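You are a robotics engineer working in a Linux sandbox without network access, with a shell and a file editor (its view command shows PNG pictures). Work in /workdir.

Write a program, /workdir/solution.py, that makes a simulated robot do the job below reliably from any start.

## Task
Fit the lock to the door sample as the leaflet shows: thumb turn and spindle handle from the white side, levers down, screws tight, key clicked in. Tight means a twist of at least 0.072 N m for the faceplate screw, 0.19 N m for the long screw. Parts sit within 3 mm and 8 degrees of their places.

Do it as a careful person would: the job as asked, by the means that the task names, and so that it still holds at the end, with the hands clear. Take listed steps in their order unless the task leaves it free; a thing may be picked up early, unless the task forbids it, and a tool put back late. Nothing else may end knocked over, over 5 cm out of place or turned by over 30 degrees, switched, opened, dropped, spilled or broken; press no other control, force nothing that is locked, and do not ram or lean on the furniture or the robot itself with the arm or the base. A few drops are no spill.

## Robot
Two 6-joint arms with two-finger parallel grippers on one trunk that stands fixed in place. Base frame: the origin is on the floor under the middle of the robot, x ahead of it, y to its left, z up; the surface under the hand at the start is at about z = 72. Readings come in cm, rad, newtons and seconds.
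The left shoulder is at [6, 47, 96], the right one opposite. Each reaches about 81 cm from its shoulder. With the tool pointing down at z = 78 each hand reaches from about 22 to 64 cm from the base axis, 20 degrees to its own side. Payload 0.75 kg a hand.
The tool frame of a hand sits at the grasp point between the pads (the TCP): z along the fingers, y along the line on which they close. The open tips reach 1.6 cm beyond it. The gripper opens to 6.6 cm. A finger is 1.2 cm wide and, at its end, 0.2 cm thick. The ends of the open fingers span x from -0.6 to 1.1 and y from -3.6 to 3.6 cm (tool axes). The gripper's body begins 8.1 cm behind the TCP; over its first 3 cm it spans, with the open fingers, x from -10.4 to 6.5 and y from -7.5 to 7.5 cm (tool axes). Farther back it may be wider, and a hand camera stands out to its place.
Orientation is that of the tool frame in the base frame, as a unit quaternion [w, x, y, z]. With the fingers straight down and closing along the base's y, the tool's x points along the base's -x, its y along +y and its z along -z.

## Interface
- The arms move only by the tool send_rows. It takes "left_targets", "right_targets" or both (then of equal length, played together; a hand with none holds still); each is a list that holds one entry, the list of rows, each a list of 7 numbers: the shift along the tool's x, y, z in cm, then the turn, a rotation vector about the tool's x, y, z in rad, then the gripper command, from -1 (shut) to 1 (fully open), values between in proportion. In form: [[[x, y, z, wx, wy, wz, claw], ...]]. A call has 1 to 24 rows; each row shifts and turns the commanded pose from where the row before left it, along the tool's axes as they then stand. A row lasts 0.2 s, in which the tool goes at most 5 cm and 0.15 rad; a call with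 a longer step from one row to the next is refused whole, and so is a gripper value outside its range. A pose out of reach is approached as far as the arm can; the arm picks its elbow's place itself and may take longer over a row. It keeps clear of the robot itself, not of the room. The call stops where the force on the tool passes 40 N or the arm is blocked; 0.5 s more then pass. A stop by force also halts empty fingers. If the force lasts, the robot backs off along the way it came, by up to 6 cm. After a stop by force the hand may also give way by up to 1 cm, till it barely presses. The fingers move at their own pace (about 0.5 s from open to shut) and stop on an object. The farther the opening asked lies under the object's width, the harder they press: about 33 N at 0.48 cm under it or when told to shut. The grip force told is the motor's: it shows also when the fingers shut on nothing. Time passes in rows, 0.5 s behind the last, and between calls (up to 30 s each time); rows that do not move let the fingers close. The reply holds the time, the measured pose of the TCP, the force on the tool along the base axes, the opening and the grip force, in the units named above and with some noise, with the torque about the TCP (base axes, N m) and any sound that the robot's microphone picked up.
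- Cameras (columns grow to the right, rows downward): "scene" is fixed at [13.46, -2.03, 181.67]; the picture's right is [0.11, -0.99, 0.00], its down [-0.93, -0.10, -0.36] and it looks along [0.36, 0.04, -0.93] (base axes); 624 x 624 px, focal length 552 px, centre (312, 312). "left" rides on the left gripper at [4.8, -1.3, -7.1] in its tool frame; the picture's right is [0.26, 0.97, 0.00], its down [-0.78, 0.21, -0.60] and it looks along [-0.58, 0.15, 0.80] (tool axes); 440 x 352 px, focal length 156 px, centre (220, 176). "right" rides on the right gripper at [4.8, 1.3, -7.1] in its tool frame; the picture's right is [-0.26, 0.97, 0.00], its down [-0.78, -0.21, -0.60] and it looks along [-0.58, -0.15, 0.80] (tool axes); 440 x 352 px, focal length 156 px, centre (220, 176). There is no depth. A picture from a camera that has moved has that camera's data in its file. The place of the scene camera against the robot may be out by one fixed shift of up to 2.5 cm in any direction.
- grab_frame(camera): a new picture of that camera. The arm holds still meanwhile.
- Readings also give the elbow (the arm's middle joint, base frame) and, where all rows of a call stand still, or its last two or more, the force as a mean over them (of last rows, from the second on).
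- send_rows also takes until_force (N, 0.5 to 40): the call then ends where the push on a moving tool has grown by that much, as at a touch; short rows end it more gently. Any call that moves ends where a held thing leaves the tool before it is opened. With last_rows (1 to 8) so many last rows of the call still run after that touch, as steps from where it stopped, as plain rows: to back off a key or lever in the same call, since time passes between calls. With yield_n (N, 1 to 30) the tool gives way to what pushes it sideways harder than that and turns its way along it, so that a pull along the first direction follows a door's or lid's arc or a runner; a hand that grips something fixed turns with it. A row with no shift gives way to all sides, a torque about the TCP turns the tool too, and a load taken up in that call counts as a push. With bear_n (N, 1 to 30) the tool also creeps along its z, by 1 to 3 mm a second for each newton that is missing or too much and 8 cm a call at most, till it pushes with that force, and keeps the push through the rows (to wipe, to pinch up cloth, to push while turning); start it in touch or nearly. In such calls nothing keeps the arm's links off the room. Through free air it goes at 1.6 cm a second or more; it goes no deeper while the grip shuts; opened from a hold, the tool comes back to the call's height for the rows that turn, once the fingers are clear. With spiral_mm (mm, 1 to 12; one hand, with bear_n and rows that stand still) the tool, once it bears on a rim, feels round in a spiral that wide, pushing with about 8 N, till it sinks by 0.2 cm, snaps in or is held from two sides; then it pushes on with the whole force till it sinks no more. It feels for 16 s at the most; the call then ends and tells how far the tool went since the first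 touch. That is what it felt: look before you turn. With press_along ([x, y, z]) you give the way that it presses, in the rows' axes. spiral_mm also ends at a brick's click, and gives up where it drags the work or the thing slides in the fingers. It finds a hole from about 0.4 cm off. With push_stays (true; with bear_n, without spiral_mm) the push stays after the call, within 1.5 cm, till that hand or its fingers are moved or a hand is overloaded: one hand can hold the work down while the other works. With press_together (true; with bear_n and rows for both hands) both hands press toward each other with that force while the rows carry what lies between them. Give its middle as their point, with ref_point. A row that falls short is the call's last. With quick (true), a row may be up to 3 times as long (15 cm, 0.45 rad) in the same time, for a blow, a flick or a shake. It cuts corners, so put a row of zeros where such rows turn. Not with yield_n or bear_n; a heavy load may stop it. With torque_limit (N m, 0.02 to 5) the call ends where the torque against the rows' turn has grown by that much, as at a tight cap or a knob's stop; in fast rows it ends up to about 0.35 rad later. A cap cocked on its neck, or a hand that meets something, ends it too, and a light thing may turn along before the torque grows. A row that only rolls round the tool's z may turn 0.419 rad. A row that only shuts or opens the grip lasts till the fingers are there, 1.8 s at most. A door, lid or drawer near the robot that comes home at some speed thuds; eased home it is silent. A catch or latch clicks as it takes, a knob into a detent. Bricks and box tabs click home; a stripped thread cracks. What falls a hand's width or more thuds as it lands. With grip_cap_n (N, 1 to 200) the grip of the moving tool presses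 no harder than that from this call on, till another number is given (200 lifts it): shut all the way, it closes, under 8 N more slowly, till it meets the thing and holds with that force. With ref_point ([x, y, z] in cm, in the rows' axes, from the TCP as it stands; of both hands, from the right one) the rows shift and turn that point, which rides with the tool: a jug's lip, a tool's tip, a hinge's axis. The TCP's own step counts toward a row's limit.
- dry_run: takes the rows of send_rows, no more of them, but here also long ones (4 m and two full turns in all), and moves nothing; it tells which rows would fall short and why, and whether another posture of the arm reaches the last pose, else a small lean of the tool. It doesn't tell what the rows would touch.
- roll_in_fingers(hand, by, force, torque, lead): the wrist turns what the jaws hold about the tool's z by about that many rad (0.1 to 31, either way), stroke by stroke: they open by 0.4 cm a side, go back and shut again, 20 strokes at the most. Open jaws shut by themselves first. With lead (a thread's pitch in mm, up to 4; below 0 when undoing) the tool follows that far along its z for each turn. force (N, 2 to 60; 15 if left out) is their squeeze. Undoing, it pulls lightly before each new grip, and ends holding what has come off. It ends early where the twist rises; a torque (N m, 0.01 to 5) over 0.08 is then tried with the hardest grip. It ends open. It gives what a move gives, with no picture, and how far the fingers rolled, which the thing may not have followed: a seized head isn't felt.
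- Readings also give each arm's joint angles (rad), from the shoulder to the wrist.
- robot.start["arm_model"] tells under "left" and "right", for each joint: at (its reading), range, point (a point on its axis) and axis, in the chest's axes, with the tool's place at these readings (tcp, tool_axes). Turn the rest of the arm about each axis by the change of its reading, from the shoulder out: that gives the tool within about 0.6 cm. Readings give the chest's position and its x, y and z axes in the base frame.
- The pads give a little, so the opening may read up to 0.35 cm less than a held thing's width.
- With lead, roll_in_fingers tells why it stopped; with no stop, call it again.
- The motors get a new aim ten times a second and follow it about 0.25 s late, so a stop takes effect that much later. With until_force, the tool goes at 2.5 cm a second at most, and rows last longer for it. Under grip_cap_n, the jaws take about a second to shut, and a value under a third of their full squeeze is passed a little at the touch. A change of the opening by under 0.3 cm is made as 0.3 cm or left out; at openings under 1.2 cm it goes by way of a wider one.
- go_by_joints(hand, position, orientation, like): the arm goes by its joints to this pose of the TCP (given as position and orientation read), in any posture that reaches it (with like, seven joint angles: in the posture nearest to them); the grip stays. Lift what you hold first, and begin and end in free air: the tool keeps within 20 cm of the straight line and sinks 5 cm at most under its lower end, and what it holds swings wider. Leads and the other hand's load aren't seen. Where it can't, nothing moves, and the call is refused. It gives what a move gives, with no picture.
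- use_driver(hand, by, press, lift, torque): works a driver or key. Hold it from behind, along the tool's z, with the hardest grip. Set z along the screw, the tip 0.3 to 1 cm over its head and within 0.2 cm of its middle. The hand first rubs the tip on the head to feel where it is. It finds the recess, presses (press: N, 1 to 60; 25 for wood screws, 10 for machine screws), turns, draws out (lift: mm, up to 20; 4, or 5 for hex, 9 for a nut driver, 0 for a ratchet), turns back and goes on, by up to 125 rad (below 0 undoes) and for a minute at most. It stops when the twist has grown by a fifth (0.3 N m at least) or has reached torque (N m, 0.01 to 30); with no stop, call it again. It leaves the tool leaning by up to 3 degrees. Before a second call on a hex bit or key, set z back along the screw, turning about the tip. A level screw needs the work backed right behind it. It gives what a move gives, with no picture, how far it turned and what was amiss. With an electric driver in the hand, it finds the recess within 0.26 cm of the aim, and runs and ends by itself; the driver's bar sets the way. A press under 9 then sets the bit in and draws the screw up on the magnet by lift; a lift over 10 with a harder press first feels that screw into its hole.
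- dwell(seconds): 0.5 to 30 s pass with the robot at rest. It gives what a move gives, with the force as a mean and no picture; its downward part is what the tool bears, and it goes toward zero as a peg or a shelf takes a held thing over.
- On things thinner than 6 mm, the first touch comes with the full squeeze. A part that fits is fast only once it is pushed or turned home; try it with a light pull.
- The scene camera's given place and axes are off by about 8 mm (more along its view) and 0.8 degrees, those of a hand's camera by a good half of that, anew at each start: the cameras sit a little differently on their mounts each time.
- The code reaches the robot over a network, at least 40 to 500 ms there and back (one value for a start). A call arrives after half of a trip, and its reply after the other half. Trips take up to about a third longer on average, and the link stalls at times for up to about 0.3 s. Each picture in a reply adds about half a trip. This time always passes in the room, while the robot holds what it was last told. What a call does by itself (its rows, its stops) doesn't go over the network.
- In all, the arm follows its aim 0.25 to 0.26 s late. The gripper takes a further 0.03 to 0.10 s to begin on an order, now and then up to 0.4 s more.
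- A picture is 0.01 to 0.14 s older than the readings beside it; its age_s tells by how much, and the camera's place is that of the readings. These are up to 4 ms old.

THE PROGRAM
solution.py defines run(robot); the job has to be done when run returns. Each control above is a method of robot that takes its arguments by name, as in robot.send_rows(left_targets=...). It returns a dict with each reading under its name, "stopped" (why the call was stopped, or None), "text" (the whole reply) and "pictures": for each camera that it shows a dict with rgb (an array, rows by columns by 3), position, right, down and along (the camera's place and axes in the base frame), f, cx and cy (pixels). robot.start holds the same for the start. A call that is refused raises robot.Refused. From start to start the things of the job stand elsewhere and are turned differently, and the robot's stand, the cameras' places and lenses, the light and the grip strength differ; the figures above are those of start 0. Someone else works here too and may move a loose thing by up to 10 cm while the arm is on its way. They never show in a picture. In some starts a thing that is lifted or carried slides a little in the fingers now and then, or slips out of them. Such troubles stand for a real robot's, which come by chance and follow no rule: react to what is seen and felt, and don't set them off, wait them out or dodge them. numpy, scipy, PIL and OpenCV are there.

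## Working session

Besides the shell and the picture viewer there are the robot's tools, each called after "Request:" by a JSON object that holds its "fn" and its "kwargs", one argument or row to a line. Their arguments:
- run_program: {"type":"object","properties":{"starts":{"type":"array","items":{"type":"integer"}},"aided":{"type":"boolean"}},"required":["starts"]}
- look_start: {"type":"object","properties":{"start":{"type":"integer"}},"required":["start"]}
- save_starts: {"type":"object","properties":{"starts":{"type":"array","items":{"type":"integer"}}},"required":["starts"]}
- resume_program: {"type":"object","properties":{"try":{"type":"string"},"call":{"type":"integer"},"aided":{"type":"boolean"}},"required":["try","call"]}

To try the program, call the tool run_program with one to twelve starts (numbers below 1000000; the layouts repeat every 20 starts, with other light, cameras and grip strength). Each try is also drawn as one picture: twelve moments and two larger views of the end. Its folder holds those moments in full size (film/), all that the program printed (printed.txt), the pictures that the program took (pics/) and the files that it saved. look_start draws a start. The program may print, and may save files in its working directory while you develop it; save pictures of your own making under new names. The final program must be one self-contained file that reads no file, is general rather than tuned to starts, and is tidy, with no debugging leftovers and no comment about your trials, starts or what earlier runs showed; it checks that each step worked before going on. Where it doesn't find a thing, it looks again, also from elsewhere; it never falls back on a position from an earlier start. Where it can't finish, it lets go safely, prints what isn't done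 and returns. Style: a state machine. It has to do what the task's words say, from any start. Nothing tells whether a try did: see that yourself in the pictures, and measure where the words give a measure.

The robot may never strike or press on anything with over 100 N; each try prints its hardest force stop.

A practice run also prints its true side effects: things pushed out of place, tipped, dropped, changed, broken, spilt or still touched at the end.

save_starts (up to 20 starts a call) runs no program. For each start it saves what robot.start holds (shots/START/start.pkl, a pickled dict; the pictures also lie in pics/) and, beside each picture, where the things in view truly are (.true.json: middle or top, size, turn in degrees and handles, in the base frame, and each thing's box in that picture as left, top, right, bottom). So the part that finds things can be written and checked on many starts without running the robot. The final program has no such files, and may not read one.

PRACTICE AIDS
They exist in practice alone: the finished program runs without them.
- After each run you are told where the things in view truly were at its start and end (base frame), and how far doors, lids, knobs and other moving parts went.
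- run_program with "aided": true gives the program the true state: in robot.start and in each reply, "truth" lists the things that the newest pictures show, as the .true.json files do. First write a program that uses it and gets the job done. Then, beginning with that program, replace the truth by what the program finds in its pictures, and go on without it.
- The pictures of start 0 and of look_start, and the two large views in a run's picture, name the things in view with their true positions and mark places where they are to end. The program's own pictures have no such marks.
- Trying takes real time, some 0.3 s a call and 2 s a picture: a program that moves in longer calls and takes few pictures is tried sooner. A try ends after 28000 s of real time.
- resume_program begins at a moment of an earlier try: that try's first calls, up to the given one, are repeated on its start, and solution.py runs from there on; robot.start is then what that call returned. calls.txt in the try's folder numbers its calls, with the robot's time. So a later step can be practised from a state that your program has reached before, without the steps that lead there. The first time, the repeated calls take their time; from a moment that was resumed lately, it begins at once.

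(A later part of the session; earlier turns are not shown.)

```bash
cd /workdir && cat src/10_geometry.py src/20_shape.py src/30_models.py
```

```text
import cv2
import numpy as np
from scipy.sparse.csgraph import dijkstra
from scipy.spatial.distance import cdist
from scipy.spatial.transform import Rotation
from scipy.special import erfcx

# ----------------------------------------------------------------------------
# Geometry. Lengths are in cm, poses are 4 x 4 matrices.
# ----------------------------------------------------------------------------

X, Y, Z = np.eye(3)
DEG = np.pi / 180
BENCH = 72.0


def unit(v):
    v = np.asarray(v, float)
    return v / np.maximum(np.linalg.norm(v, axis=-1, keepdims=True), 1e-9)


def turn(vector):
    """The rotation matrix of a rotation vector."""
    return cv2.Rodrigues(np.array(vector, float))[0]


def turn_vector(matrix):
    return Rotation.from_matrix(matrix).as_rotvec()


def pose(position=(0, 0, 0), rotation=None):
    result = np.eye(4)
    result[:3, 3] = position
    if rotation is not None:
        result[:3, :3] = rotation
    return result


def inverse(p):
    return pose(-p[:3, :3].T @ p[:3, 3], p[:3, :3].T)


def place(p, points):
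    """Points carried by a pose, or by each of an array of poses."""
    shift = p[:3, 3] if p.ndim == 2 else p[..., None, :3, 3]
    return np.asarray(points, float) @ np.swapaxes(p[..., :3, :3], -1, -2) + shift


def axes(z, x):
    """The rotation whose z is along z and whose x is as near to x as that allows."""
    z = unit(z)
    x = unit(np.asarray(x, float) - z * np.dot(x, z))
    return np.column_stack([x, np.cross(z, x), z])


def nudged(p, step):
    """The pose shifted by step[:3] and turned about its own origin by step[3:]."""
    return pose(p[:3, 3] + step[:3], turn(step[3:]) @ p[:3, :3])


def shifted(p, shift):
    return pose(p[:3, 3] + shift, p[:3, :3])


def difference(a, b):
    """The step that takes pose b to pose a."""
    return np.r_[a[:3, 3] - b[:3, 3], turn_vector(a[:3, :3] @ b[:3, :3].T)]


def between(a, b, share):
    return nudged(a, share * difference(b, a))


def heading(p):
    return np.arctan2(p[1, 0], p[0, 0])


def cross_matrix(v):
    return np.array([[0, -v[2], v[1]], [v[2], 0, -v[0]], [-v[1], v[0], 0]])


def carry(lever):
    """Maps a step at one point of a body to the step at the point `lever` away."""
    result = np.eye(6)
    result[:3, 3:] = -cross_matrix(lever)
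    return result


def doubt(shift, angle, rotation=None, lever=(0, 0, 0)):
    """Covariance of a step: cm and degrees along given axes, at `lever` from the pivot."""
    basis = np.diag(np.r_[np.ones(3) * shift, np.ones(3) * angle * DEG] + 1e-5)
    if rotation is not None:
        basis = np.kron(np.eye(2), rotation) @ basis
    basis = carry(lever) @ basis
    return basis @ basis.T


# ----------------------------------------------------------------------------
# Shapes: the edges that a camera sees of a thing, and the solids that hide them.
# ----------------------------------------------------------------------------

# What changes across an edge, from inside to outside, in (light, red - blue, red - green).
ANY, DARK, GREY, WARM, RED, BRIGHT = range(6)
CUES = np.array([[0, 0, 0], [1, 0, 0], [0, 1, 0], [0, -1, 0], [0, 0, -1], [-1, 0, 0]], np.float32)


class Shape:
    STEP = 0.2
    LEAST = 0.5     # the share of its edges that a picture must show

    def __init__(self):
        self.marks = np.zeros((0, 18))   # point, tangent, two face normals, outward, cue, weight, length
        self.rods = np.zeros((0, 17))    # centre, tangent, two face normals, radius, taper, cue, weight, length
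        self.solids = []                 # (pose, half sizes, is it round about its z)

    def mark(self, points, tangents, faces, outward, cue, weight, length):
        rows = np.zeros((len(points), 18))
        for i, part in enumerate((points, tangents, faces[0], faces[1], outward)):
            rows[:, 3 * i:3 * i + 3] = part
        rows[:, 15:] = cue, weight, length
        self.marks = np.vstack([self.marks, rows])

    def spaced(self, a, b):
        a, b = np.array(a, float), np.array(b, float)
        length = np.linalg.norm(b - a)
        count = max(2, int(length / self.STEP + 0.3))
        return a + (np.arange(count)[:, None] + 0.5) / count * (b - a), unit(b - a), length / count

    def edge(self, a, b, face, other, cue=ANY, weight=1.0):
        """A straight edge between two faces."""
        points, tangent, length = self.spaced(a, b)
        self.mark(points, tangent, (face, other), unit(np.add(face, other)), cue, weight, length)

    def border(self, a, b, face, outward, cue=ANY, weight=1.0):
        """A straight border of a patch or hole that lies in a face."""
        points, tangent, length = self.spaced(a, b)
        self.mark(points, tangent, (face, face), outward, cue, weight, length)

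    def outline(self, corners, face, cue=ANY, weight=1.0, closed=True):
        corners = np.array(corners, float)
        for a, b in list(zip(corners, np.roll(corners, -1, 0)))[:None if closed else -1]:
            outward = unit(np.cross(b - a, face))
            self.border(a, b, face, outward * np.sign(outward @ (a - corners.mean(0))), cue, weight)

    def ring(self, centre, face, radius, cue=DARK, weight=1.0, rim=False, arc=np.pi):
        """A round hole in a face or, with rim, the rim of a round end; arc counts from x."""
        frame = axes(face, X if abs(face[0]) < 0.9 else Y)
        count = max(12, int(2 * arc * radius / self.STEP * 1.5))
        angles = ((np.arange(count) + 0.5) / count * 2 - 1) * arc
        outward = np.outer(np.cos(angles), frame[:, 0]) + np.outer(np.sin(angles), frame[:, 1])
        self.mark(np.add(centre, radius * outward), np.cross(face, outward),
                  (face, outward if rim else face), unit(outward + face) if rim else outward,
                  cue, weight, 2 * arc * radius / count)

    def box(self, low, high):
        low, high = np.minimum(low, high), np.maximum(low, high)
        self.solids.append((pose((low + high) / 2), (high - low) / 2, False))

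    def block(self, low, high, cue=ANY, weight=1.0, without=(), rounding=0.0):
        """A box with its edges, but for those of the faces whose normals are in `without`."""
        low, high = np.minimum(low, high), np.maximum(low, high)
        self.box(low + 0.3 * rounding, high - 0.3 * rounding)
        low, high = low + rounding, high - rounding
        for along in range(3):
            i, j = (along + 1) % 3, (along + 2) % 3
            for si, sj in ((-1, -1), (-1, 1), (1, -1), (1, 1)):
                faces = si * np.eye(3)[i], sj * np.eye(3)[j]
                if any(face @ normal > 0.5 for face in faces for normal in without):
                    continue
                a = np.where(faces[0] + faces[1] > 0, high, low)
                b = np.where(np.eye(3)[along] > 0, high, a)
                if rounding:
                    self.rod(a, b, rounding, cue, weight, faces)
                else:
                    self.edge(a, b, *faces, cue, weight)

    def rod(self, a, b, radius, cue=ANY, weight=1.0, faces=None, taper=0.0):
        """A round bar or cone, or a rounded edge between two faces; its outline depends on the view."""
        points, tangent, length = self.spaced(a, b)
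        rows = np.zeros((len(points), 17))
        rows[:, :3], rows[:, 3:6], rows[:, 13:] = points, tangent, (taper, cue, weight, length)
        rows[:, 12] = radius + taper * (points - a) @ tangent
        rows[:, 6:12] = np.ravel(faces) if faces else 0
        self.rods = np.vstack([self.rods, rows])
        if not faces:
            frame = axes(tangent, X if abs(tangent[0]) < 0.9 else Y)
            half = np.array([radius, radius, length * len(points) / 2])
            self.solids.append((pose(points.mean(0), frame), half, True))

    def joined(self, other, where):
        """This shape together with another that sits at a pose in it."""
        result, marks, rods = Shape(), other.marks.copy(), other.rods.copy()
        for rows, vectors in ((marks, 5), (rods, 4)):
            for i in range(vectors):
                rows[:, 3 * i:3 * i + 3] = rows[:, 3 * i:3 * i + 3] @ where[:3, :3].T
            rows[:, :3] += where[:3, 3]
        result.marks, result.rods = np.vstack([self.marks, marks]), np.vstack([self.rods, rods])
        result.solids = self.solids + other.solids_at(where)
        return result

    def solids_at(self, where):
        return [(where @ frame, half, is_round) for frame, half, is_round in self.solids]

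    def balls(self, where):
        """Small balls (x, y, z, radius) along the edges."""
        rows = np.vstack([np.column_stack([self.marks[:, :3], np.full(len(self.marks), 0.1)]), self.rods[:, [0, 1, 2, 12]]])
        rows = rows[np.argsort(-np.linalg.norm(rows[:, :3] - rows[:, :3].mean(0), axis=1))]
        rows = rows[np.unique(np.round(rows[:, :3] / 2.2), axis=0, return_index=True)[1]]
        return np.column_stack([place(where, rows[:, :3]), rows[:, 3]])

    def edges_from(self, eye):
        """Rows of point, tangent, outward, cue, weight, length; and which of them face the eye."""
        m, r = self.marks, self.rods
        view = unit(eye - m[:, :3])
        one, two = (view * m[:, 6:9]).sum(1), (view * m[:, 9:12]).sum(1)
        flat = (m[:, 6:9] == m[:, 9:12]).all(1)
        crease = ~flat & (np.minimum(one, two) > 0.05)
        rows = [np.column_stack([m[:, :6], m[:, 12:15], np.where(crease, ANY, m[:, 15]),
                                 m[:, 16] * np.where(crease, 0.4, 1.0), m[:, 17]])]
        facing = [np.maximum(one, two) > np.where(flat, 0.2, 0.03)]
        across = eye - r[:, :3]
        across -= r[:, 3:6] * (across * r[:, 3:6]).sum(1, keepdims=True)
        lean = np.minimum(r[:, 12:13] / (np.linalg.norm(across, axis=1, keepdims=True) + 1e-9), 1.0)
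        for side in (-1, 1):
            outward = lean * unit(across) + side * np.sqrt(1 - lean ** 2) * np.cross(r[:, 3:6], unit(across))
            rows.append(np.column_stack([r[:, :3] + r[:, 12:13] * outward, r[:, 3:6] + r[:, 13:14] * outward, outward, r[:, 14:]]))
            within = np.minimum((outward * r[:, 6:9]).sum(1), (outward * r[:, 9:12]).sum(1)) >= 0
            facing.append(within & (lean[:, 0] < 0.8))
        return np.vstack(rows), np.concatenate(facing)


def hidden(eye, points, solids, inset=0.02):
    """Which of the points lie behind one of the solids."""
    result = np.zeros(len(points), bool)
    for frame, half, is_round in solids:
        half = half - inset
        start = (eye - frame[:3, 3]) @ frame[:3, :3]
        ray = (points - eye) @ frame[:3, :3] + 1e-12
        first, last = (-half - start) / ray, (half - start) / ray
        enter, leave = np.minimum(first, last).max(1), np.maximum(first, last).min(1)
        if is_round:
            a, b = (ray[:, :2] ** 2).sum(1), ray[:, :2] @ start[:2]
            root = np.sqrt(np.maximum(b * b - a * (start[:2] @ start[:2] - half[0] ** 2), 0))
            enter, leave = np.maximum(enter, (-b - root) / a), np.minimum(leave, (root - b) / a)
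        result |= np.maximum(enter, 0) < np.minimum(leave, 1)
    return result


# ----------------------------------------------------------------------------
# The things of the job.
# ----------------------------------------------------------------------------

DOOR_TOP, PLATE_FACE, HOLE_HEIGHT, PROUD = 18.5, 2.92, 13.5, 0.9
PILOT_X, LONG_SCREW_X, SPINDLE_X, CYLINDER_X = 10.1, -5.2, 3.5, -3.5
NECK, BEND, LEVER, TUBE, SPINDLE = 4.65, 1.38, 10.85, 0.95, 7.6
FINGERTIP = np.array([0.35, 0, 1.1])


def door_shape(lock_in=False):
    """Origin under the middle of the base; y to the white side, x to the spindle's end."""
    s, floor = Shape(), DOOR_TOP - 0.3
    s.block((-14.5, -8.5, 0), (14.5, 8.5, 1.9), DARK, 0.5, without=[-Z])
    s.block((-13.52, -1.97, 1.9), (13.52, 1.97, floor), without=[Z])
    if not lock_in:
        s.outline([(-11.62, -1.2, DOOR_TOP), (11.62, -1.2, DOOR_TOP),
                   (11.62, 1.2, DOOR_TOP), (-11.62, 1.2, DOOR_TOP)], Z, ANY, 0.5)
        s.outline([(-7.66, -0.8, floor), (7.66, -0.8, floor), (7.66, 0.8, floor), (-7.66, 0.8, floor)], Z, DARK)
    for side in (-1, 1):
        face = side * PLATE_FACE
        s.edge((-13.52, side * 1.97, DOOR_TOP), (13.52, side * 1.97, DOOR_TOP), Z, side * Y)
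        s.edge((side * 13.52, -1.97, DOOR_TOP), (side * 13.52, 1.97, DOOR_TOP), Z, side * X)
        s.box((-13.52, side * 1.2, floor), (13.52, side * 1.97, DOOR_TOP))
        s.box((side * 11.62, -1.97, floor), (side * 13.52, 1.97, DOOR_TOP))
        s.box((-8.5, side * 1.97, 11.5), (7.5, face, 15.5))
        s.outline([(-8.5, face, 11.5), (7.5, face, 11.5), (7.5, face, 15.5), (-8.5, face, 15.5)], side * Y)
        s.ring((SPINDLE_X, face, HOLE_HEIGHT), side * Y, 0.7, DARK, 2)
        s.ring((CYLINDER_X, face, HOLE_HEIGHT), side * Y, 0.93, DARK, 2, arc=2.4)
        s.outline([(-4.2, face, 12.91), (-6.08, face, 12.91), (-6.08, face, 14.09), (-4.2, face, 14.09)],
                  side * Y, DARK, 2, closed=False)
        if not lock_in:
            s.ring((side * PILOT_X, 0, floor), Z, 0.25, DARK, 2)
    return s


def lock_shape():
    """Origin in the middle of the faceplate's top; x to the latch."""
    s = Shape()
    s.box((-11.5, -1.11, -0.3), (11.5, 1.11, 0))
    s.outline([(-11.5, -1.11, 0), (11.5, -1.11, 0), (11.5, 1.11, 0), (-11.5, 1.11, 0)], Z)
    s.ring((LONG_SCREW_X, 0, 0), Z, 0.25, DARK, 2)
    s.block((-2.12, -0.41, 0), (1.37, 0.41, 1.96), WARM, 2)
    slope = unit(Z - 1.2 * Y)
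    s.edge((4.2, 0.45, 1.17), (6.8, 0.45, 1.17), Y, slope, WARM)
    s.border((4.2, -0.49, 0), (6.8, -0.49, 0), slope, -Y, WARM)
    s.border((4.2, 0.45, 0), (6.8, 0.45, 0), Y, -Z, WARM)
    s.box((4.2, -0.05, 0), (6.8, 0.45, 0.5))
    s.box((4.2, 0.35, 0), (6.8, 0.45, 1))
    for side, x in ((-1, 4.2), (1, 6.8)):
        s.ring((side * PILOT_X, 0, 0), Z, 0.285, DARK, 3)
        s.edge((x, -0.49, 0), (x, 0.45, 1.17), slope, side * X, WARM)
        s.edge((x, 0.45, 0), (x, 0.45, 1.17), Y, side * X, WARM)
    s.block((-7.5, -0.65, -7.4), (7.5, 0.65, -0.3), without=[Z])
    return s


def cylinder_shape():
    """Origin on the barrel's axis beside the screw hole; y to the thumb turn, x away from the tail."""
    s = Shape()
    s.STEP = 0.12
    s.rod((0, -2.75, 0), (0, 3.0, 0), 0.79, WARM)
    s.ring((0, -3.1, 0), -Y, 0.76, WARM, rim=True, arc=2.5)
    s.block((-2.47, -2.75, -0.48), (-0.6, 3.0, 0.48), WARM, without=[X])
    s.box((-2.4, -3.1, -0.4), (0.6, 0, 0.4))
    s.ring((-1.73, 0, 0.48), Z, 0.35, DARK, 2)
    s.outline([(-0.5, -3.1, -0.14), (0.5, -3.1, -0.14), (0.5, -3.1, 0.14), (-0.5, -3.1, 0.14)], -Y, DARK, 2)
    s.border((-0.65, -2.75, 0.5), (-0.65, 3.0, 0.5), unit(Z - 0.5 * X), X, ANY, 0.7)
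    s.rod((0, 3.0, 0), (0, 3.7, 0), 1.24, GREY, 0.5)
    s.ring((0, 3.0, 0), -Y, 1.24, GREY, 0.5, rim=True)
    s.ring((0, 3.7, 0), Y, 1.24, GREY, 0.5, rim=True)
    s.block((-1.5, 3.72, -0.47), (1.5, 5.88, 0.47), GREY, 0.7, rounding=0.2)
    return s


def key_shape():
    """Origin at the shoulder; y along the blade, z across its flat."""
    s = Shape()
    s.STEP = 0.1
    s.block((-1.25, -2.9, -0.37), (1.25, -0.27, 0.37), RED, rounding=0.2)
    s.box((-0.44, -0.27, -0.11), (0.44, 2.6, 0.11))
    for z in (-0.11, 0.11):
        s.outline([(-0.44, 0.1, z), (-0.44, 2.6, z), (0.44, 2.6, z), (0.44, 0.1, z)], np.sign(z) * Z, GREY, 1.5, False)
    return s


def driver_shape():
    """Origin at the bit's tip; z up the body, x away from the end of the bar that stands out."""
    s = Shape()
    s.block((-2.1, -2.1, 11.15), (2.1, 2.1, 22), WARM, 0.5, rounding=0.7)
    s.rod((0, 0, 9.4), (0, 0, 11.15), 1.4, DARK)
    s.rod((0, 0, 8.6), (0, 0, 9.4), 0.63, DARK, taper=0.96)
    s.ring((0, 0, 9.4), -Z, 1.4, DARK, 0.5, rim=True)
    s.ring((0, 0, 8.6), -Z, 0.63, DARK, rim=True)
    s.rod((0, 0, 0.8), (0, 0, 8.6), 0.32)
    s.rod((0, 0, 0), (0, 0, 0.8), 0.08, ANY, 3, taper=0.275)
    s.ring((0, 0, 0), -Z, 0.08, ANY, 3, rim=True)
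    for y in (-2.11, 2.11):
        s.outline([(-1.3, y, 12.6), (1.3, y, 12.6), (1.3, y, 19), (-1.3, y, 19)], np.sign(y) * Y, DARK, 0.5)
    s.block((-3.0, -0.39, 9.78), (-1.35, 0.39, 10.64), RED, 0.5, without=[X])
    return s


def screw_shape(length):
    """Origin on top of the head; z up."""
    s = Shape()
    s.STEP, s.length = 0.1, length
    s.ring((0, 0, 0), Z, 0.43, ANY, 3)
    s.rod((0, 0, -0.35), (0, 0, 0), 0.43)
    s.rod((0, 0, 0.05 - length), (0, 0, -0.35), 0.23, ANY, 2)
    s.ring((0, 0, -length), -Z, 0.21, ANY, 1, rim=True)
    return s


def handle_shape(spindle):
    """Origin at the neck's free end; y along the neck to the bend, the lever along -z."""
    s = Shape()
    path = [(0, NECK + BEND * (np.sin(a) - 1), BEND * (np.cos(a) - 1)) for a in np.linspace(0, np.pi / 2, 4)]
    for a, b in zip([(0, 0, 0), *path], [*path, (0, NECK, -LEVER)]):
        s.rod(a, b, TUBE)
    s.ring((0, 0, 0), -Y, TUBE, ANY, 2, rim=True)
    s.ring((0, NECK, -LEVER), -Z, TUBE, ANY, 2, rim=True)
    if spindle:
        s.block((-0.35, -SPINDLE, -0.35), (0.35, 0, 0.35), without=[Y])
    return s


def block_shape(low, high, weight=0.3):
    s = Shape()
    s.block(low, high, ANY, weight, without=[-Z])
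    return s


def tool_block_shape():
    s = block_shape((-3.5, -5.25, 0), (3.5, 5.25, 7))
    s.ring((0, 0, 7), Z, 0.52, DARK, 3)
    return s


def leaflet_shape():
    """Origin under the middle of its foot; the board leans back along x."""
    s = Shape()
    s.STEP, low, high = 0.8, np.array([-9.65, 0, 0.2]), np.array([5.3, 0, 26.5])
    face = unit(np.cross(high - low, Y))
    s.outline([low - 21 * Y, low + 21 * Y, high + 21 * Y, high - 21 * Y], face, BRIGHT)
    s.solids.append((pose((low + high) / 2 - face, axes(face, Y)), np.array([21, 15.1, 1]), False))
    return s


def rest_shape(plate, pedestal):
    """A plate on the bench with a pedestal 2 cm high; each is given by two corners."""
    s = block_shape((*plate[0], 0), (*plate[1], 0.5))
    s.box((*pedestal[0], 0.5), (*pedestal[1], 2))
    return s


def finger_shape(opening):
    """The edges of the fingers that their own camera sees, in the tool's frame."""
    s = Shape()
    s.STEP = 0.1
    for side in (-1, 1):
        def inner(x, z):
            return np.array([x, side * (opening / 2 + 0.105 * (1.6 - z)), z])

        face = unit([0, -side, -0.105])
        s.border(inner(-0.1, 1.62), inner(0.81, 1.62), face, Z, DARK, 2)
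        s.border(inner(-0.1, 1.62), inner(-2.56, -5), face, -X, DARK)
        s.border(inner(1.07, -4.27), inner(1.97, -5.22), face, -X, DARK)
        s.border(inner(0.8, -5.51), inner(1.7, -5.51), face, Z, DARK)
        s.border(inner(0.92, -3.5), inner(1.07, -4.27), face, -X, DARK)
        s.border((0.81, side * (opening / 2 + 0.39), 1.62), (1.59, side * (opening / 2 + 1.91), -2.08), X, side * Y, DARK)
        for x in (-1.2, 0.02, 1.23):
            s.ring(inner(x, -6.14), face, 0.1, DARK, 0.5)
    return s


def finger_hull(opening, side):
    corners = np.array([(0.8, 0, 1.6), (-0.2, 0, 1.6), (0.8, 0.35, 1.6), (2.9, 0.7, -5), (2.9, 2.3, -5), (-2.6, 0.7, -5),
                        (2.5, 0.7, -6.5), (2.5, 2.3, -6.5), (-3, 0.7, -6.9), (-3, 2.3, -6.9)])
    return (corners + Y * opening / 2) * [1, side, 1]


def hand_balls():
    """Balls that fill out the shut gripper: centres, their shifts for each cm of opening, and radii."""
    finger = [((0.15, 0.6), 0.27, 1.35, 0.32), ((-0.1, 0.62), 0.55, 0.45, 0.47), ((-0.35, 0.7), 0.85, -0.7, 0.62),
              ((-0.75, 0.85), 1.2, -2.2, 0.82), ((-1.3, 0, 1.3), 1.4, -4, 0.95), ((-1.7, 1.5), 1.7, -6.2, 1.4)]
    fingers = [(x, side * y, z, r, side / 2) for xs, y, z, r in finger for x in xs for side in (-1, 1)]
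    body = [(x, y, -9.7, 1.9, 0) for x in (-2.2, 0, 2.2) for y in (-6, -3, 0, 3, 6)]
    body += [(5, y, -8.3, 1.8, 0) for y in (-1.2, 1.2)] + [(-8.2, y, -10.3, 2.6, 0) for y in (-1.2, 1.2)]
    balls = np.array(fingers + body + [(-4, 0, -13, 2.5, 0), (0, 0, -14, 3.5, 0), (0, 0, -19, 4, 0)])
    return balls[:, :3], np.outer(balls[:, 4], Y), balls[:, 3]


HAND_CENTRES, HAND_SHIFTS, HAND_RADII = hand_balls()


def hands(tools, openings):
    """The centres of the gripper's balls at tool poses and openings."""
    return place(tools, HAND_CENTRES + np.multiply.outer(openings, HAND_SHIFTS))
```

```bash
cd /workdir && cat src/40_vision.py src/50_scene.py
```

```text
# ----------------------------------------------------------------------------
# Vision: fitting shapes to the edges of a picture.
# ----------------------------------------------------------------------------

def sharp(slope, around):
    """What is left of a slope beyond that around it: much of an outline, little of a gleam or shadow."""
    return 1.4 * (slope - np.clip(around, np.minimum(slope, 0), np.maximum(slope, 0)))


class Picture:
    """A picture, the pose of its camera, and the part of it that the fingers leave free."""
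    TURNS = 16

    def __init__(self, data, camera):
        self.rgb = np.asarray(data["rgb"], np.float32)
        self.camera = camera
        self.f, self.centre = data["f"], np.array([data["cx"], data["cy"]]) - 0.5
        self.free = np.ones(self.rgb.shape[:2], bool)
        red, green, blue = np.moveaxis(self.rgb, 2, 0)
        light = (red + green + blue) / 3
        self.gain = 130 / (cv2.GaussianBlur(light, (0, 0), 5) + 40)
        self.channels = cv2.GaussianBlur(np.dstack([light, 1.2 * (red - blue), 1.2 * (red - green)]), (0, 0), 0.6)
        smooth = cv2.GaussianBlur(self.channels, (0, 0), 0.7)
        slopes = [cv2.Sobel(smooth, cv2.CV_32F, dx, 1 - dx, scale=0.125) * self.gain[..., None] for dx in (1, 0)]
        self.slopes = [sharp(slope, cv2.GaussianBlur(slope, (0, 0), 2)) for slope in slopes]
        self.maps = {}

    @property
    def eye(self):
        return self.camera[:3, 3]

    def project(self, points):
        local = (points - self.eye) @ self.camera[:3, :3]
        depth = np.maximum(local[..., 2], 0.3)
        return self.centre + self.f * local[..., :2] / depth[..., None], depth

    def ray(self, pixel):
        return self.camera[:3, :3] @ np.r_[(np.asarray(pixel) - self.centre) / self.f, 1.0]

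    def shows(self, pixels, border=3):
        height, width = self.free.shape
        u, v = np.round(pixels[..., 0]).astype(int), np.round(pixels[..., 1]).astype(int)
        inside = (u >= border) & (u < width - border) & (v >= border) & (v < height - border)
        return inside & self.free[np.clip(v, 0, height - 1), np.clip(u, 0, width - 1)]

    def cover(self, points, margin):
        """Marks the hull of the points as hidden."""
        blind = np.zeros(self.free.shape, np.uint8)
        cv2.fillConvexPoly(blind, cv2.convexHull(self.project(points)[0].astype(np.int32)), 1)
        self.free &= cv2.dilate(blind, np.ones((2 * margin + 1,) * 2, np.uint8)) == 0

    @staticmethod
    def strength(slope, cue):
        """How much a slope across an edge looks like the expected one, from 0 to 1."""
        size = np.sqrt((slope ** 2).sum(-1))
        signed = np.maximum(1.2 * (slope * CUES[cue]).sum(-1), 0.3 * size)
        return np.where(cue == ANY, size, signed)

    def edge_maps(self, cue, sector, spreads):
        """For one kind and direction of edge: how near such an edge is, at several spreads."""
        if (cue, sector) not in self.maps:
            c, s = np.cos(2 * np.pi * sector / self.TURNS), np.sin(2 * np.pi * sector / self.TURNS)
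            across = self.slopes[0] * np.float32(c) + self.slopes[1] * np.float32(s)
            along = self.slopes[1] * np.float32(c) - self.slopes[0] * np.float32(s)
            value = self.strength(across, cue) - np.sqrt((along ** 2).sum(-1)) - 1
            value = np.maximum(value, 0).astype(np.float32)
            peak = cv2.dilate(value, np.ones((3, 3), np.uint8))
            value = value / (peak + 5) * value / (peak + 1e-3)
            value[~self.free] = 0.25
            layers = []
            for spread in spreads:
                wide = cv2.dilate(value, np.ones((2 * (spread // 2) + 1,) * 2, np.uint8))
                layers.append((255 * cv2.blur(wide, (spread | 1,) * 2)).astype(np.uint8))
            self.maps[cue, sector] = np.array(layers)
        return self.maps[cue, sector]


class Sighting:
    """The edge points that a picture should show of a shape at a pose."""

    def __init__(self, picture, shape, where, solids=()):
        self.picture, self.origin = picture, where[:3, 3]
        rotation = where[:3, :3]
        rows, keep = shape.edges_from(place(inverse(where), picture.eye))
        points = place(where, rows[:, :3])
        pixels, depth = picture.project(points)
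        keep &= (depth > 1.5) & picture.shows(pixels)
        keep[keep] = ~hidden(picture.eye, points[keep], shape.solids_at(where) + list(solids))
        self.index = np.flatnonzero(keep)
        rows, self.points, self.pixels = rows[keep], points[keep], pixels[keep]
        ahead = (np.eye(3)[:2] * picture.f - (self.pixels - picture.centre)[..., None] * Z) / depth[keep, None, None]
        ahead = ahead @ picture.camera[:3, :3].T
        self.flow = np.concatenate([ahead, np.cross((self.points - self.origin)[:, None], ahead)], 2)
        tangent = np.einsum("nij,nj->ni", ahead, rows[:, 3:6] @ rotation.T)
        outward = np.einsum("nij,nj->ni", ahead, rows[:, 6:9] @ rotation.T)
        self.normals = unit(tangent[:, ::-1] * [1, -1])
        self.normals[(self.normals * outward).sum(1) < 0] *= -1
        self.cues = rows[:, 9].astype(int)
        self.weights = rows[:, 10] * np.minimum(np.linalg.norm(tangent, axis=1) * rows[:, 11] / 3, 1.5)
        self.across = np.einsum("ni,nij->nj", self.normals, self.flow)

    def search(self, covariance, rng, count=3):
        """The steps within the covariance that best lay the points on edges, best first."""
        spreads = (15, 9, 5, 3, 1)
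        share = np.cumsum(self.weights) / self.weights.sum()
        chosen = np.searchsorted(share, (np.arange(200) + 0.5) / 200)
        angles = np.arctan2(self.normals[chosen, 1], self.normals[chosen, 0])
        sectors = np.round(angles / (2 * np.pi) * Picture.TURNS).astype(int) % Picture.TURNS
        sectors = np.where(self.cues[chosen] == ANY, sectors % (Picture.TURNS // 2), sectors)
        kinds, kind = np.unique(self.cues[chosen] * Picture.TURNS + sectors, return_inverse=True)
        maps = np.array([self.picture.edge_maps(*divmod(k, Picture.TURNS), spreads) for k in kinds])
        flow, across = self.flow[chosen].reshape(-1, 6), self.across[chosen]
        prior, metric = np.linalg.inv(covariance), across.T @ across / len(across)
        limit = np.array(maps.shape[:1:-1]) - 1
        steps = np.vstack([np.zeros(6), rng.normal(size=(5000, 6)) @ np.linalg.cholesky(covariance).T * 1.2])
        reach = np.sqrt(np.trace(metric @ covariance))
        for level, spread in enumerate(spreads):
            if spread > 2 * reach + 3:
                continue
            for _ in range(2):
                pixels = self.pixels[chosen] + (steps @ flow.T).reshape(len(steps), -1, 2)
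                u, v = np.moveaxis(np.clip(pixels + 0.5, 0, limit).astype(np.int32), 2, 0)
                score = maps[kind, level, v, u].mean(1) / 255 - 0.002 * ((steps @ prior) * steps).sum(1)
                best = self.distinct(steps[np.argsort(-score)[:600]], metric, 0.3 * spread, 100)
                scatter = np.linalg.cholesky(np.linalg.inv(prior * 4 + metric * 6 / (0.5 * spread + 0.5) ** 2))
                steps = np.vstack([best, np.repeat(best, 2000 // len(best), 0)])
                steps[len(best):] += rng.normal(size=(len(steps) - len(best), 6)) @ scatter.T
        return self.distinct(best, metric, 1.5, count)

    @staticmethod
    def distinct(steps, metric, apart, count):
        """The first steps that differ from each other by so many pixels."""
        inner = steps @ metric @ steps.T
        near = np.diag(inner)[:, None] + np.diag(inner) - 2 * inner < apart ** 2
        left, taken = np.ones(len(steps), bool), []
        while left.any() and len(taken) < count:
            taken.append(left.argmax())
            left &= ~near[taken[-1]]
        return steps[taken]

    def measure(self, reach):
        """For each point: how far off the nearest fitting edge is, in pixels, and how clear."""
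        offsets = np.arange(-reach - 3, reach + 3.01, 0.5)
        line = self.pixels[:, None] + offsets[:, None] * self.normals[:, None]
        side = (self.normals[:, ::-1] * [1, -1])[:, None]
        profile = sum(cv2.remap(self.picture.channels, (line + k * side).astype(np.float32), None, cv2.INTER_CUBIC,
                                borderMode=cv2.BORDER_REPLICATE) for k in (-1, 0, 1)) / 3
        u, v = np.round(self.pixels).astype(int).T
        slope = (profile[:, 2:] - profile[:, :-2]) * self.picture.gain[v, u, None, None]
        value = Picture.strength(0.75 * sharp(slope[:, 4:-4], (slope[:, :-8] + slope[:, 8:]) / 2), self.cues[:, None])
        before, here, after = value[:, :-2], value[:, 1:-1], value[:, 2:]
        offsets = offsets[6:-6]
        merit = np.where((here > before) & (here >= after), here, 0) * np.exp(-0.5 * (offsets / (0.6 * reach)) ** 2)
        rows, best = np.arange(len(value)), merit.argmax(1)
        before, here, after = before[rows, best], here[rows, best], after[rows, best]
        offset = offsets[best] + np.clip(0.25 * (after - before) / (2 * here - before - after + 1e-6), -0.3, 0.3)
        clarity = np.where(merit[rows, best] > 0, here ** 2 / (here ** 2 + 36), 0)
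        return offset, clarity


class Fit:
    """Where each picture shows a shape, how surely, and the share of its edges that they show there."""

    def __init__(self, poses, covariance, support=0.0, extent=0.0):
        self.poses, self.covariance, self.support, self.extent = poses, covariance, support, extent

    def steps(self, guess):
        return np.concatenate([difference(where, guess) for where in self.poses])


class Fitting:
    """The search for a shape in pictures of one moment. Each has its own pose of the shape, as its
    camera may be off; the covariance of the steps from the guess to these poses ties them together."""

    def __init__(self, pictures, solids, shape, guess, covariance):
        self.pictures, self.solids, self.shape, self.guess = pictures, solids, shape, guess
        self.start, self.prior = Fit([guess] * len(pictures), covariance), np.linalg.inv(covariance)
        self.rng = np.random.default_rng(0)

    def sighting(self, fit, i):
        return Sighting(self.pictures[i], self.shape, fit.poses[i], self.solids[i])

    def merit(self, fit):
        step = fit.steps(self.guess)
        return fit.support - 0.003 * step @ self.prior @ step / len(self.pictures)

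    def refine(self, fit, step, used):
        """Moves a fit by a step and draws it onto the nearest edges of the pictures that are used."""
        for reach in (4, 3, 2, 2):
            fit = Fit([nudged(*pair) for pair in zip(fit.poses, step.reshape(-1, 6))], fit.covariance)
            sightings = [(i, self.sighting(fit, i)) for i in used]
            sightings = [(i, sighting) for i, sighting in sightings if sighting.weights.sum() > 3]
            if not sightings:
                return self.start
            offset, clarity = np.hstack([sighting.measure(reach) for _, sighting in sightings])
            weights = np.hstack([sighting.weights for _, sighting in sightings])
            across = np.vstack([np.kron(np.eye(len(fit.poses))[i], sighting.across) for i, sighting in sightings])
            step, back = 0 * step, -fit.steps(self.guess)
            for scale in (0.5, 0.35, 0.25, 0.25):
                agreement = 1 / (1 + ((offset - across @ step) / (scale * reach)) ** 2)
                weighted = across.T * (weights * clarity * agreement)
                covariance = np.linalg.inv(weighted @ across + self.prior)
                step = covariance @ (weighted @ offset + self.prior @ back)
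        found = clarity * np.exp(-0.5 * ((offset - across @ step) / 0.8) ** 2)
        return Fit([nudged(*pair) for pair in zip(fit.poses, step.reshape(-1, 6))], covariance,
                   np.average(found, weights=weights), weights.sum())

    def leads(self, fit, i, covariance, count):
        """Steps from a fit, within the covariance, that lay the shape on edges of one picture."""
        sighting, own = self.sighting(fit, i), slice(6 * i, 6 * i + 6)
        if sighting.weights.sum() <= 3:
            return []
        steps = sighting.search(covariance[own, own], self.rng, count)
        return steps @ np.linalg.solve(covariance[own, own], covariance[own])

    def best(self):
        every, still = range(len(self.pictures)), np.zeros(len(self.prior))
        fits = [self.refine(self.start, still, every)]
        for i in every:
            for step in self.leads(self.start, i, self.start.covariance, 3):
                fit = self.refine(self.start, step, [i])
                for j in set(every) - {i}:
                    fit = self.refine(fit, next(iter(self.leads(fit, j, 2 * fit.covariance, 1)), still), every)
                fits.append(fit)
        best = max(fits, key=self.merit)
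        for i in every:
            if np.abs(self.sighting(best, i).across @ difference(best.poses[i], self.guess)).max(initial=0) > 6:
                fits += [self.refine(best, step, every) for step in self.leads(best, i, 0.1 * self.start.covariance, 3)]
        return max(fits, key=self.merit)


# ----------------------------------------------------------------------------
# The scene: a tree of frames whose errors one Kalman filter keeps track of.
# ----------------------------------------------------------------------------

def both(rotation):
    return np.kron(np.eye(2), rotation)


class Frame:
    """A pose relative to a parent frame; its error is a step in the parent's axes."""

    def __init__(self, scene, parent, local, covariance):
        self.scene, self.parent, self.local = scene, parent, local
        self.slot = scene.enrol(self, covariance)

    @property
    def pose(self):
        return self.local if self.parent is None else self.parent.pose @ self.local

    def inherited(self, parent):
        """The parent's axes, and how the errors of the scene move this frame by way of that parent."""
        if parent is None:
            return np.eye(3), np.zeros((6, len(self.scene.covariance)))
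        above = parent.pose
        return above[:3, :3], carry(self.pose[:3, 3] - above[:3, 3]) @ parent.effect()

    def own_effect(self):
        return np.eye(6)

    def effect(self, against=None):
        """How the errors of the scene move this frame, in base axes; or move it against another."""
        rotation, result = self.inherited(self.parent)
        result[:, self.slot] += both(rotation) @ self.own_effect()
        return result if against is None else result - self.inherited(against)[1]

    def spread(self, against=None):
        effect = self.effect(against)
        return effect @ self.scene.covariance @ effect.T

    def correct(self, step):
        self.local = nudged(self.local, step)

    def loosen(self, covariance):
        """Adds doubt, given in the frame's own axes."""
        turned = both(self.local[:3, :3])
        self.scene.covariance[self.slot, self.slot] += turned @ covariance @ turned.T

    def reset(self, parent, local, covariance):
        """Forgets all that was known of the frame."""
        self.parent, self.local = parent, local
        self.scene.covariance[self.slot] = self.scene.covariance[:, self.slot] = 0
        self.loosen(covariance)

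    def hand_to(self, parent):
        """From now on the frame moves with another parent."""
        rotation, inherited = self.inherited(parent)
        change = np.eye(len(self.scene.covariance))
        change[self.slot] = both(rotation.T) @ (self.effect() - inherited)
        self.scene.covariance = change @ self.scene.covariance @ change.T
        self.local, self.parent = self.pose if parent is None else inverse(parent.pose) @ self.pose, parent


class Thing(Frame):
    """A frame with a shape. Its play is how it may shift unnoticed, as a covariance in its own axes."""

    def __init__(self, scene, name, shape):
        super().__init__(scene, None, np.eye(4), doubt(0, 0))
        self.name, self.shape, self.known, self.play = name, shape, False, None

    def outline(self, count=24):
        points = self.shape.balls(self.pose)[:, :3]
        return points[::max(1, len(points) // count)]

    def solids(self):
        return self.shape.solids_at(self.pose) if self.known else []


class Scene:
    def __init__(self):
        self.frames, self.arms, self.covariance, self.clicks = [], [], np.zeros((0, 0)), 0

    def enrol(self, frame, covariance):
        slot = slice(len(self.covariance), len(self.covariance) + 6)
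        self.covariance = np.pad(self.covariance, (0, 6))
        self.covariance[slot, slot] = covariance
        self.frames.append(frame)
        return slot

    def solids(self, without=()):
        return [solid for frame in self.frames if isinstance(frame, Thing) and frame not in without
                for solid in frame.solids()]

    def update(self, effect, prior, step, posterior):
        """Takes in that the errors' effect, which had the prior, is now this step with the posterior."""
        gain = self.covariance @ effect.T @ np.linalg.inv(prior)
        self.covariance -= gain @ (prior - posterior) @ gain.T
        self.covariance = (self.covariance + self.covariance.T) / 2
        for frame in self.frames:
            frame.correct(gain[frame.slot] @ step)

    def tie(self, frame, against, where, covariance):
        """Takes in that a frame lies at a pose, as seen from another, within a covariance in base axes."""
        effect = frame.effect(against)
        spread = effect @ self.covariance @ effect.T
        self.update(effect, spread + covariance, difference(where, frame.pose), np.zeros((6, 6)))

    def fit(self, views, thing, extra=np.zeros((6, 6))):
        """Fits a thing to the arms' pictures near to where it is believed to be; returns also the prior."""
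        effect = np.vstack([thing.effect(arm.camera) for arm in views])
        spread = (effect @ self.covariance @ effect.T + np.kron(np.eye(len(views)), doubt(0.015, 0.08))
                  + np.tile(extra, (len(views), len(views))))
        for arm, picture in views.items():
            picture.camera = arm.camera.pose
        solids = [self.solids(without=[thing]) + arm.other.solids() for arm in views]
        return Fitting(list(views.values()), solids, thing.shape, thing.pose, spread).best(), effect, spread

    def sight(self, views, thing):
        """Learns from a picture of one arm or both where a thing is, also if it has shifted;
        tells whether they showed it."""
        fit, effect, spread = self.fit(views, thing)
        if thing.play is not None and fit.support < 0.78:
            turned = both(thing.pose[:3, :3])
            shift, _, wider = self.fit(views, thing, turned @ thing.play @ turned.T)
            step = shift.steps(thing.pose)
            rarity = min(0.07 + 0.02 * step @ np.linalg.solve(wider, step), 0.2)
            if shift.support > max(fit.support + rarity, thing.shape.LEAST):
                thing.loosen(thing.play)
                fit, spread = shift, wider
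        seen = fit.support >= thing.shape.LEAST and fit.extent >= 8
        if seen:
            self.update(effect, spread, fit.steps(thing.pose), fit.covariance)
        return seen
```

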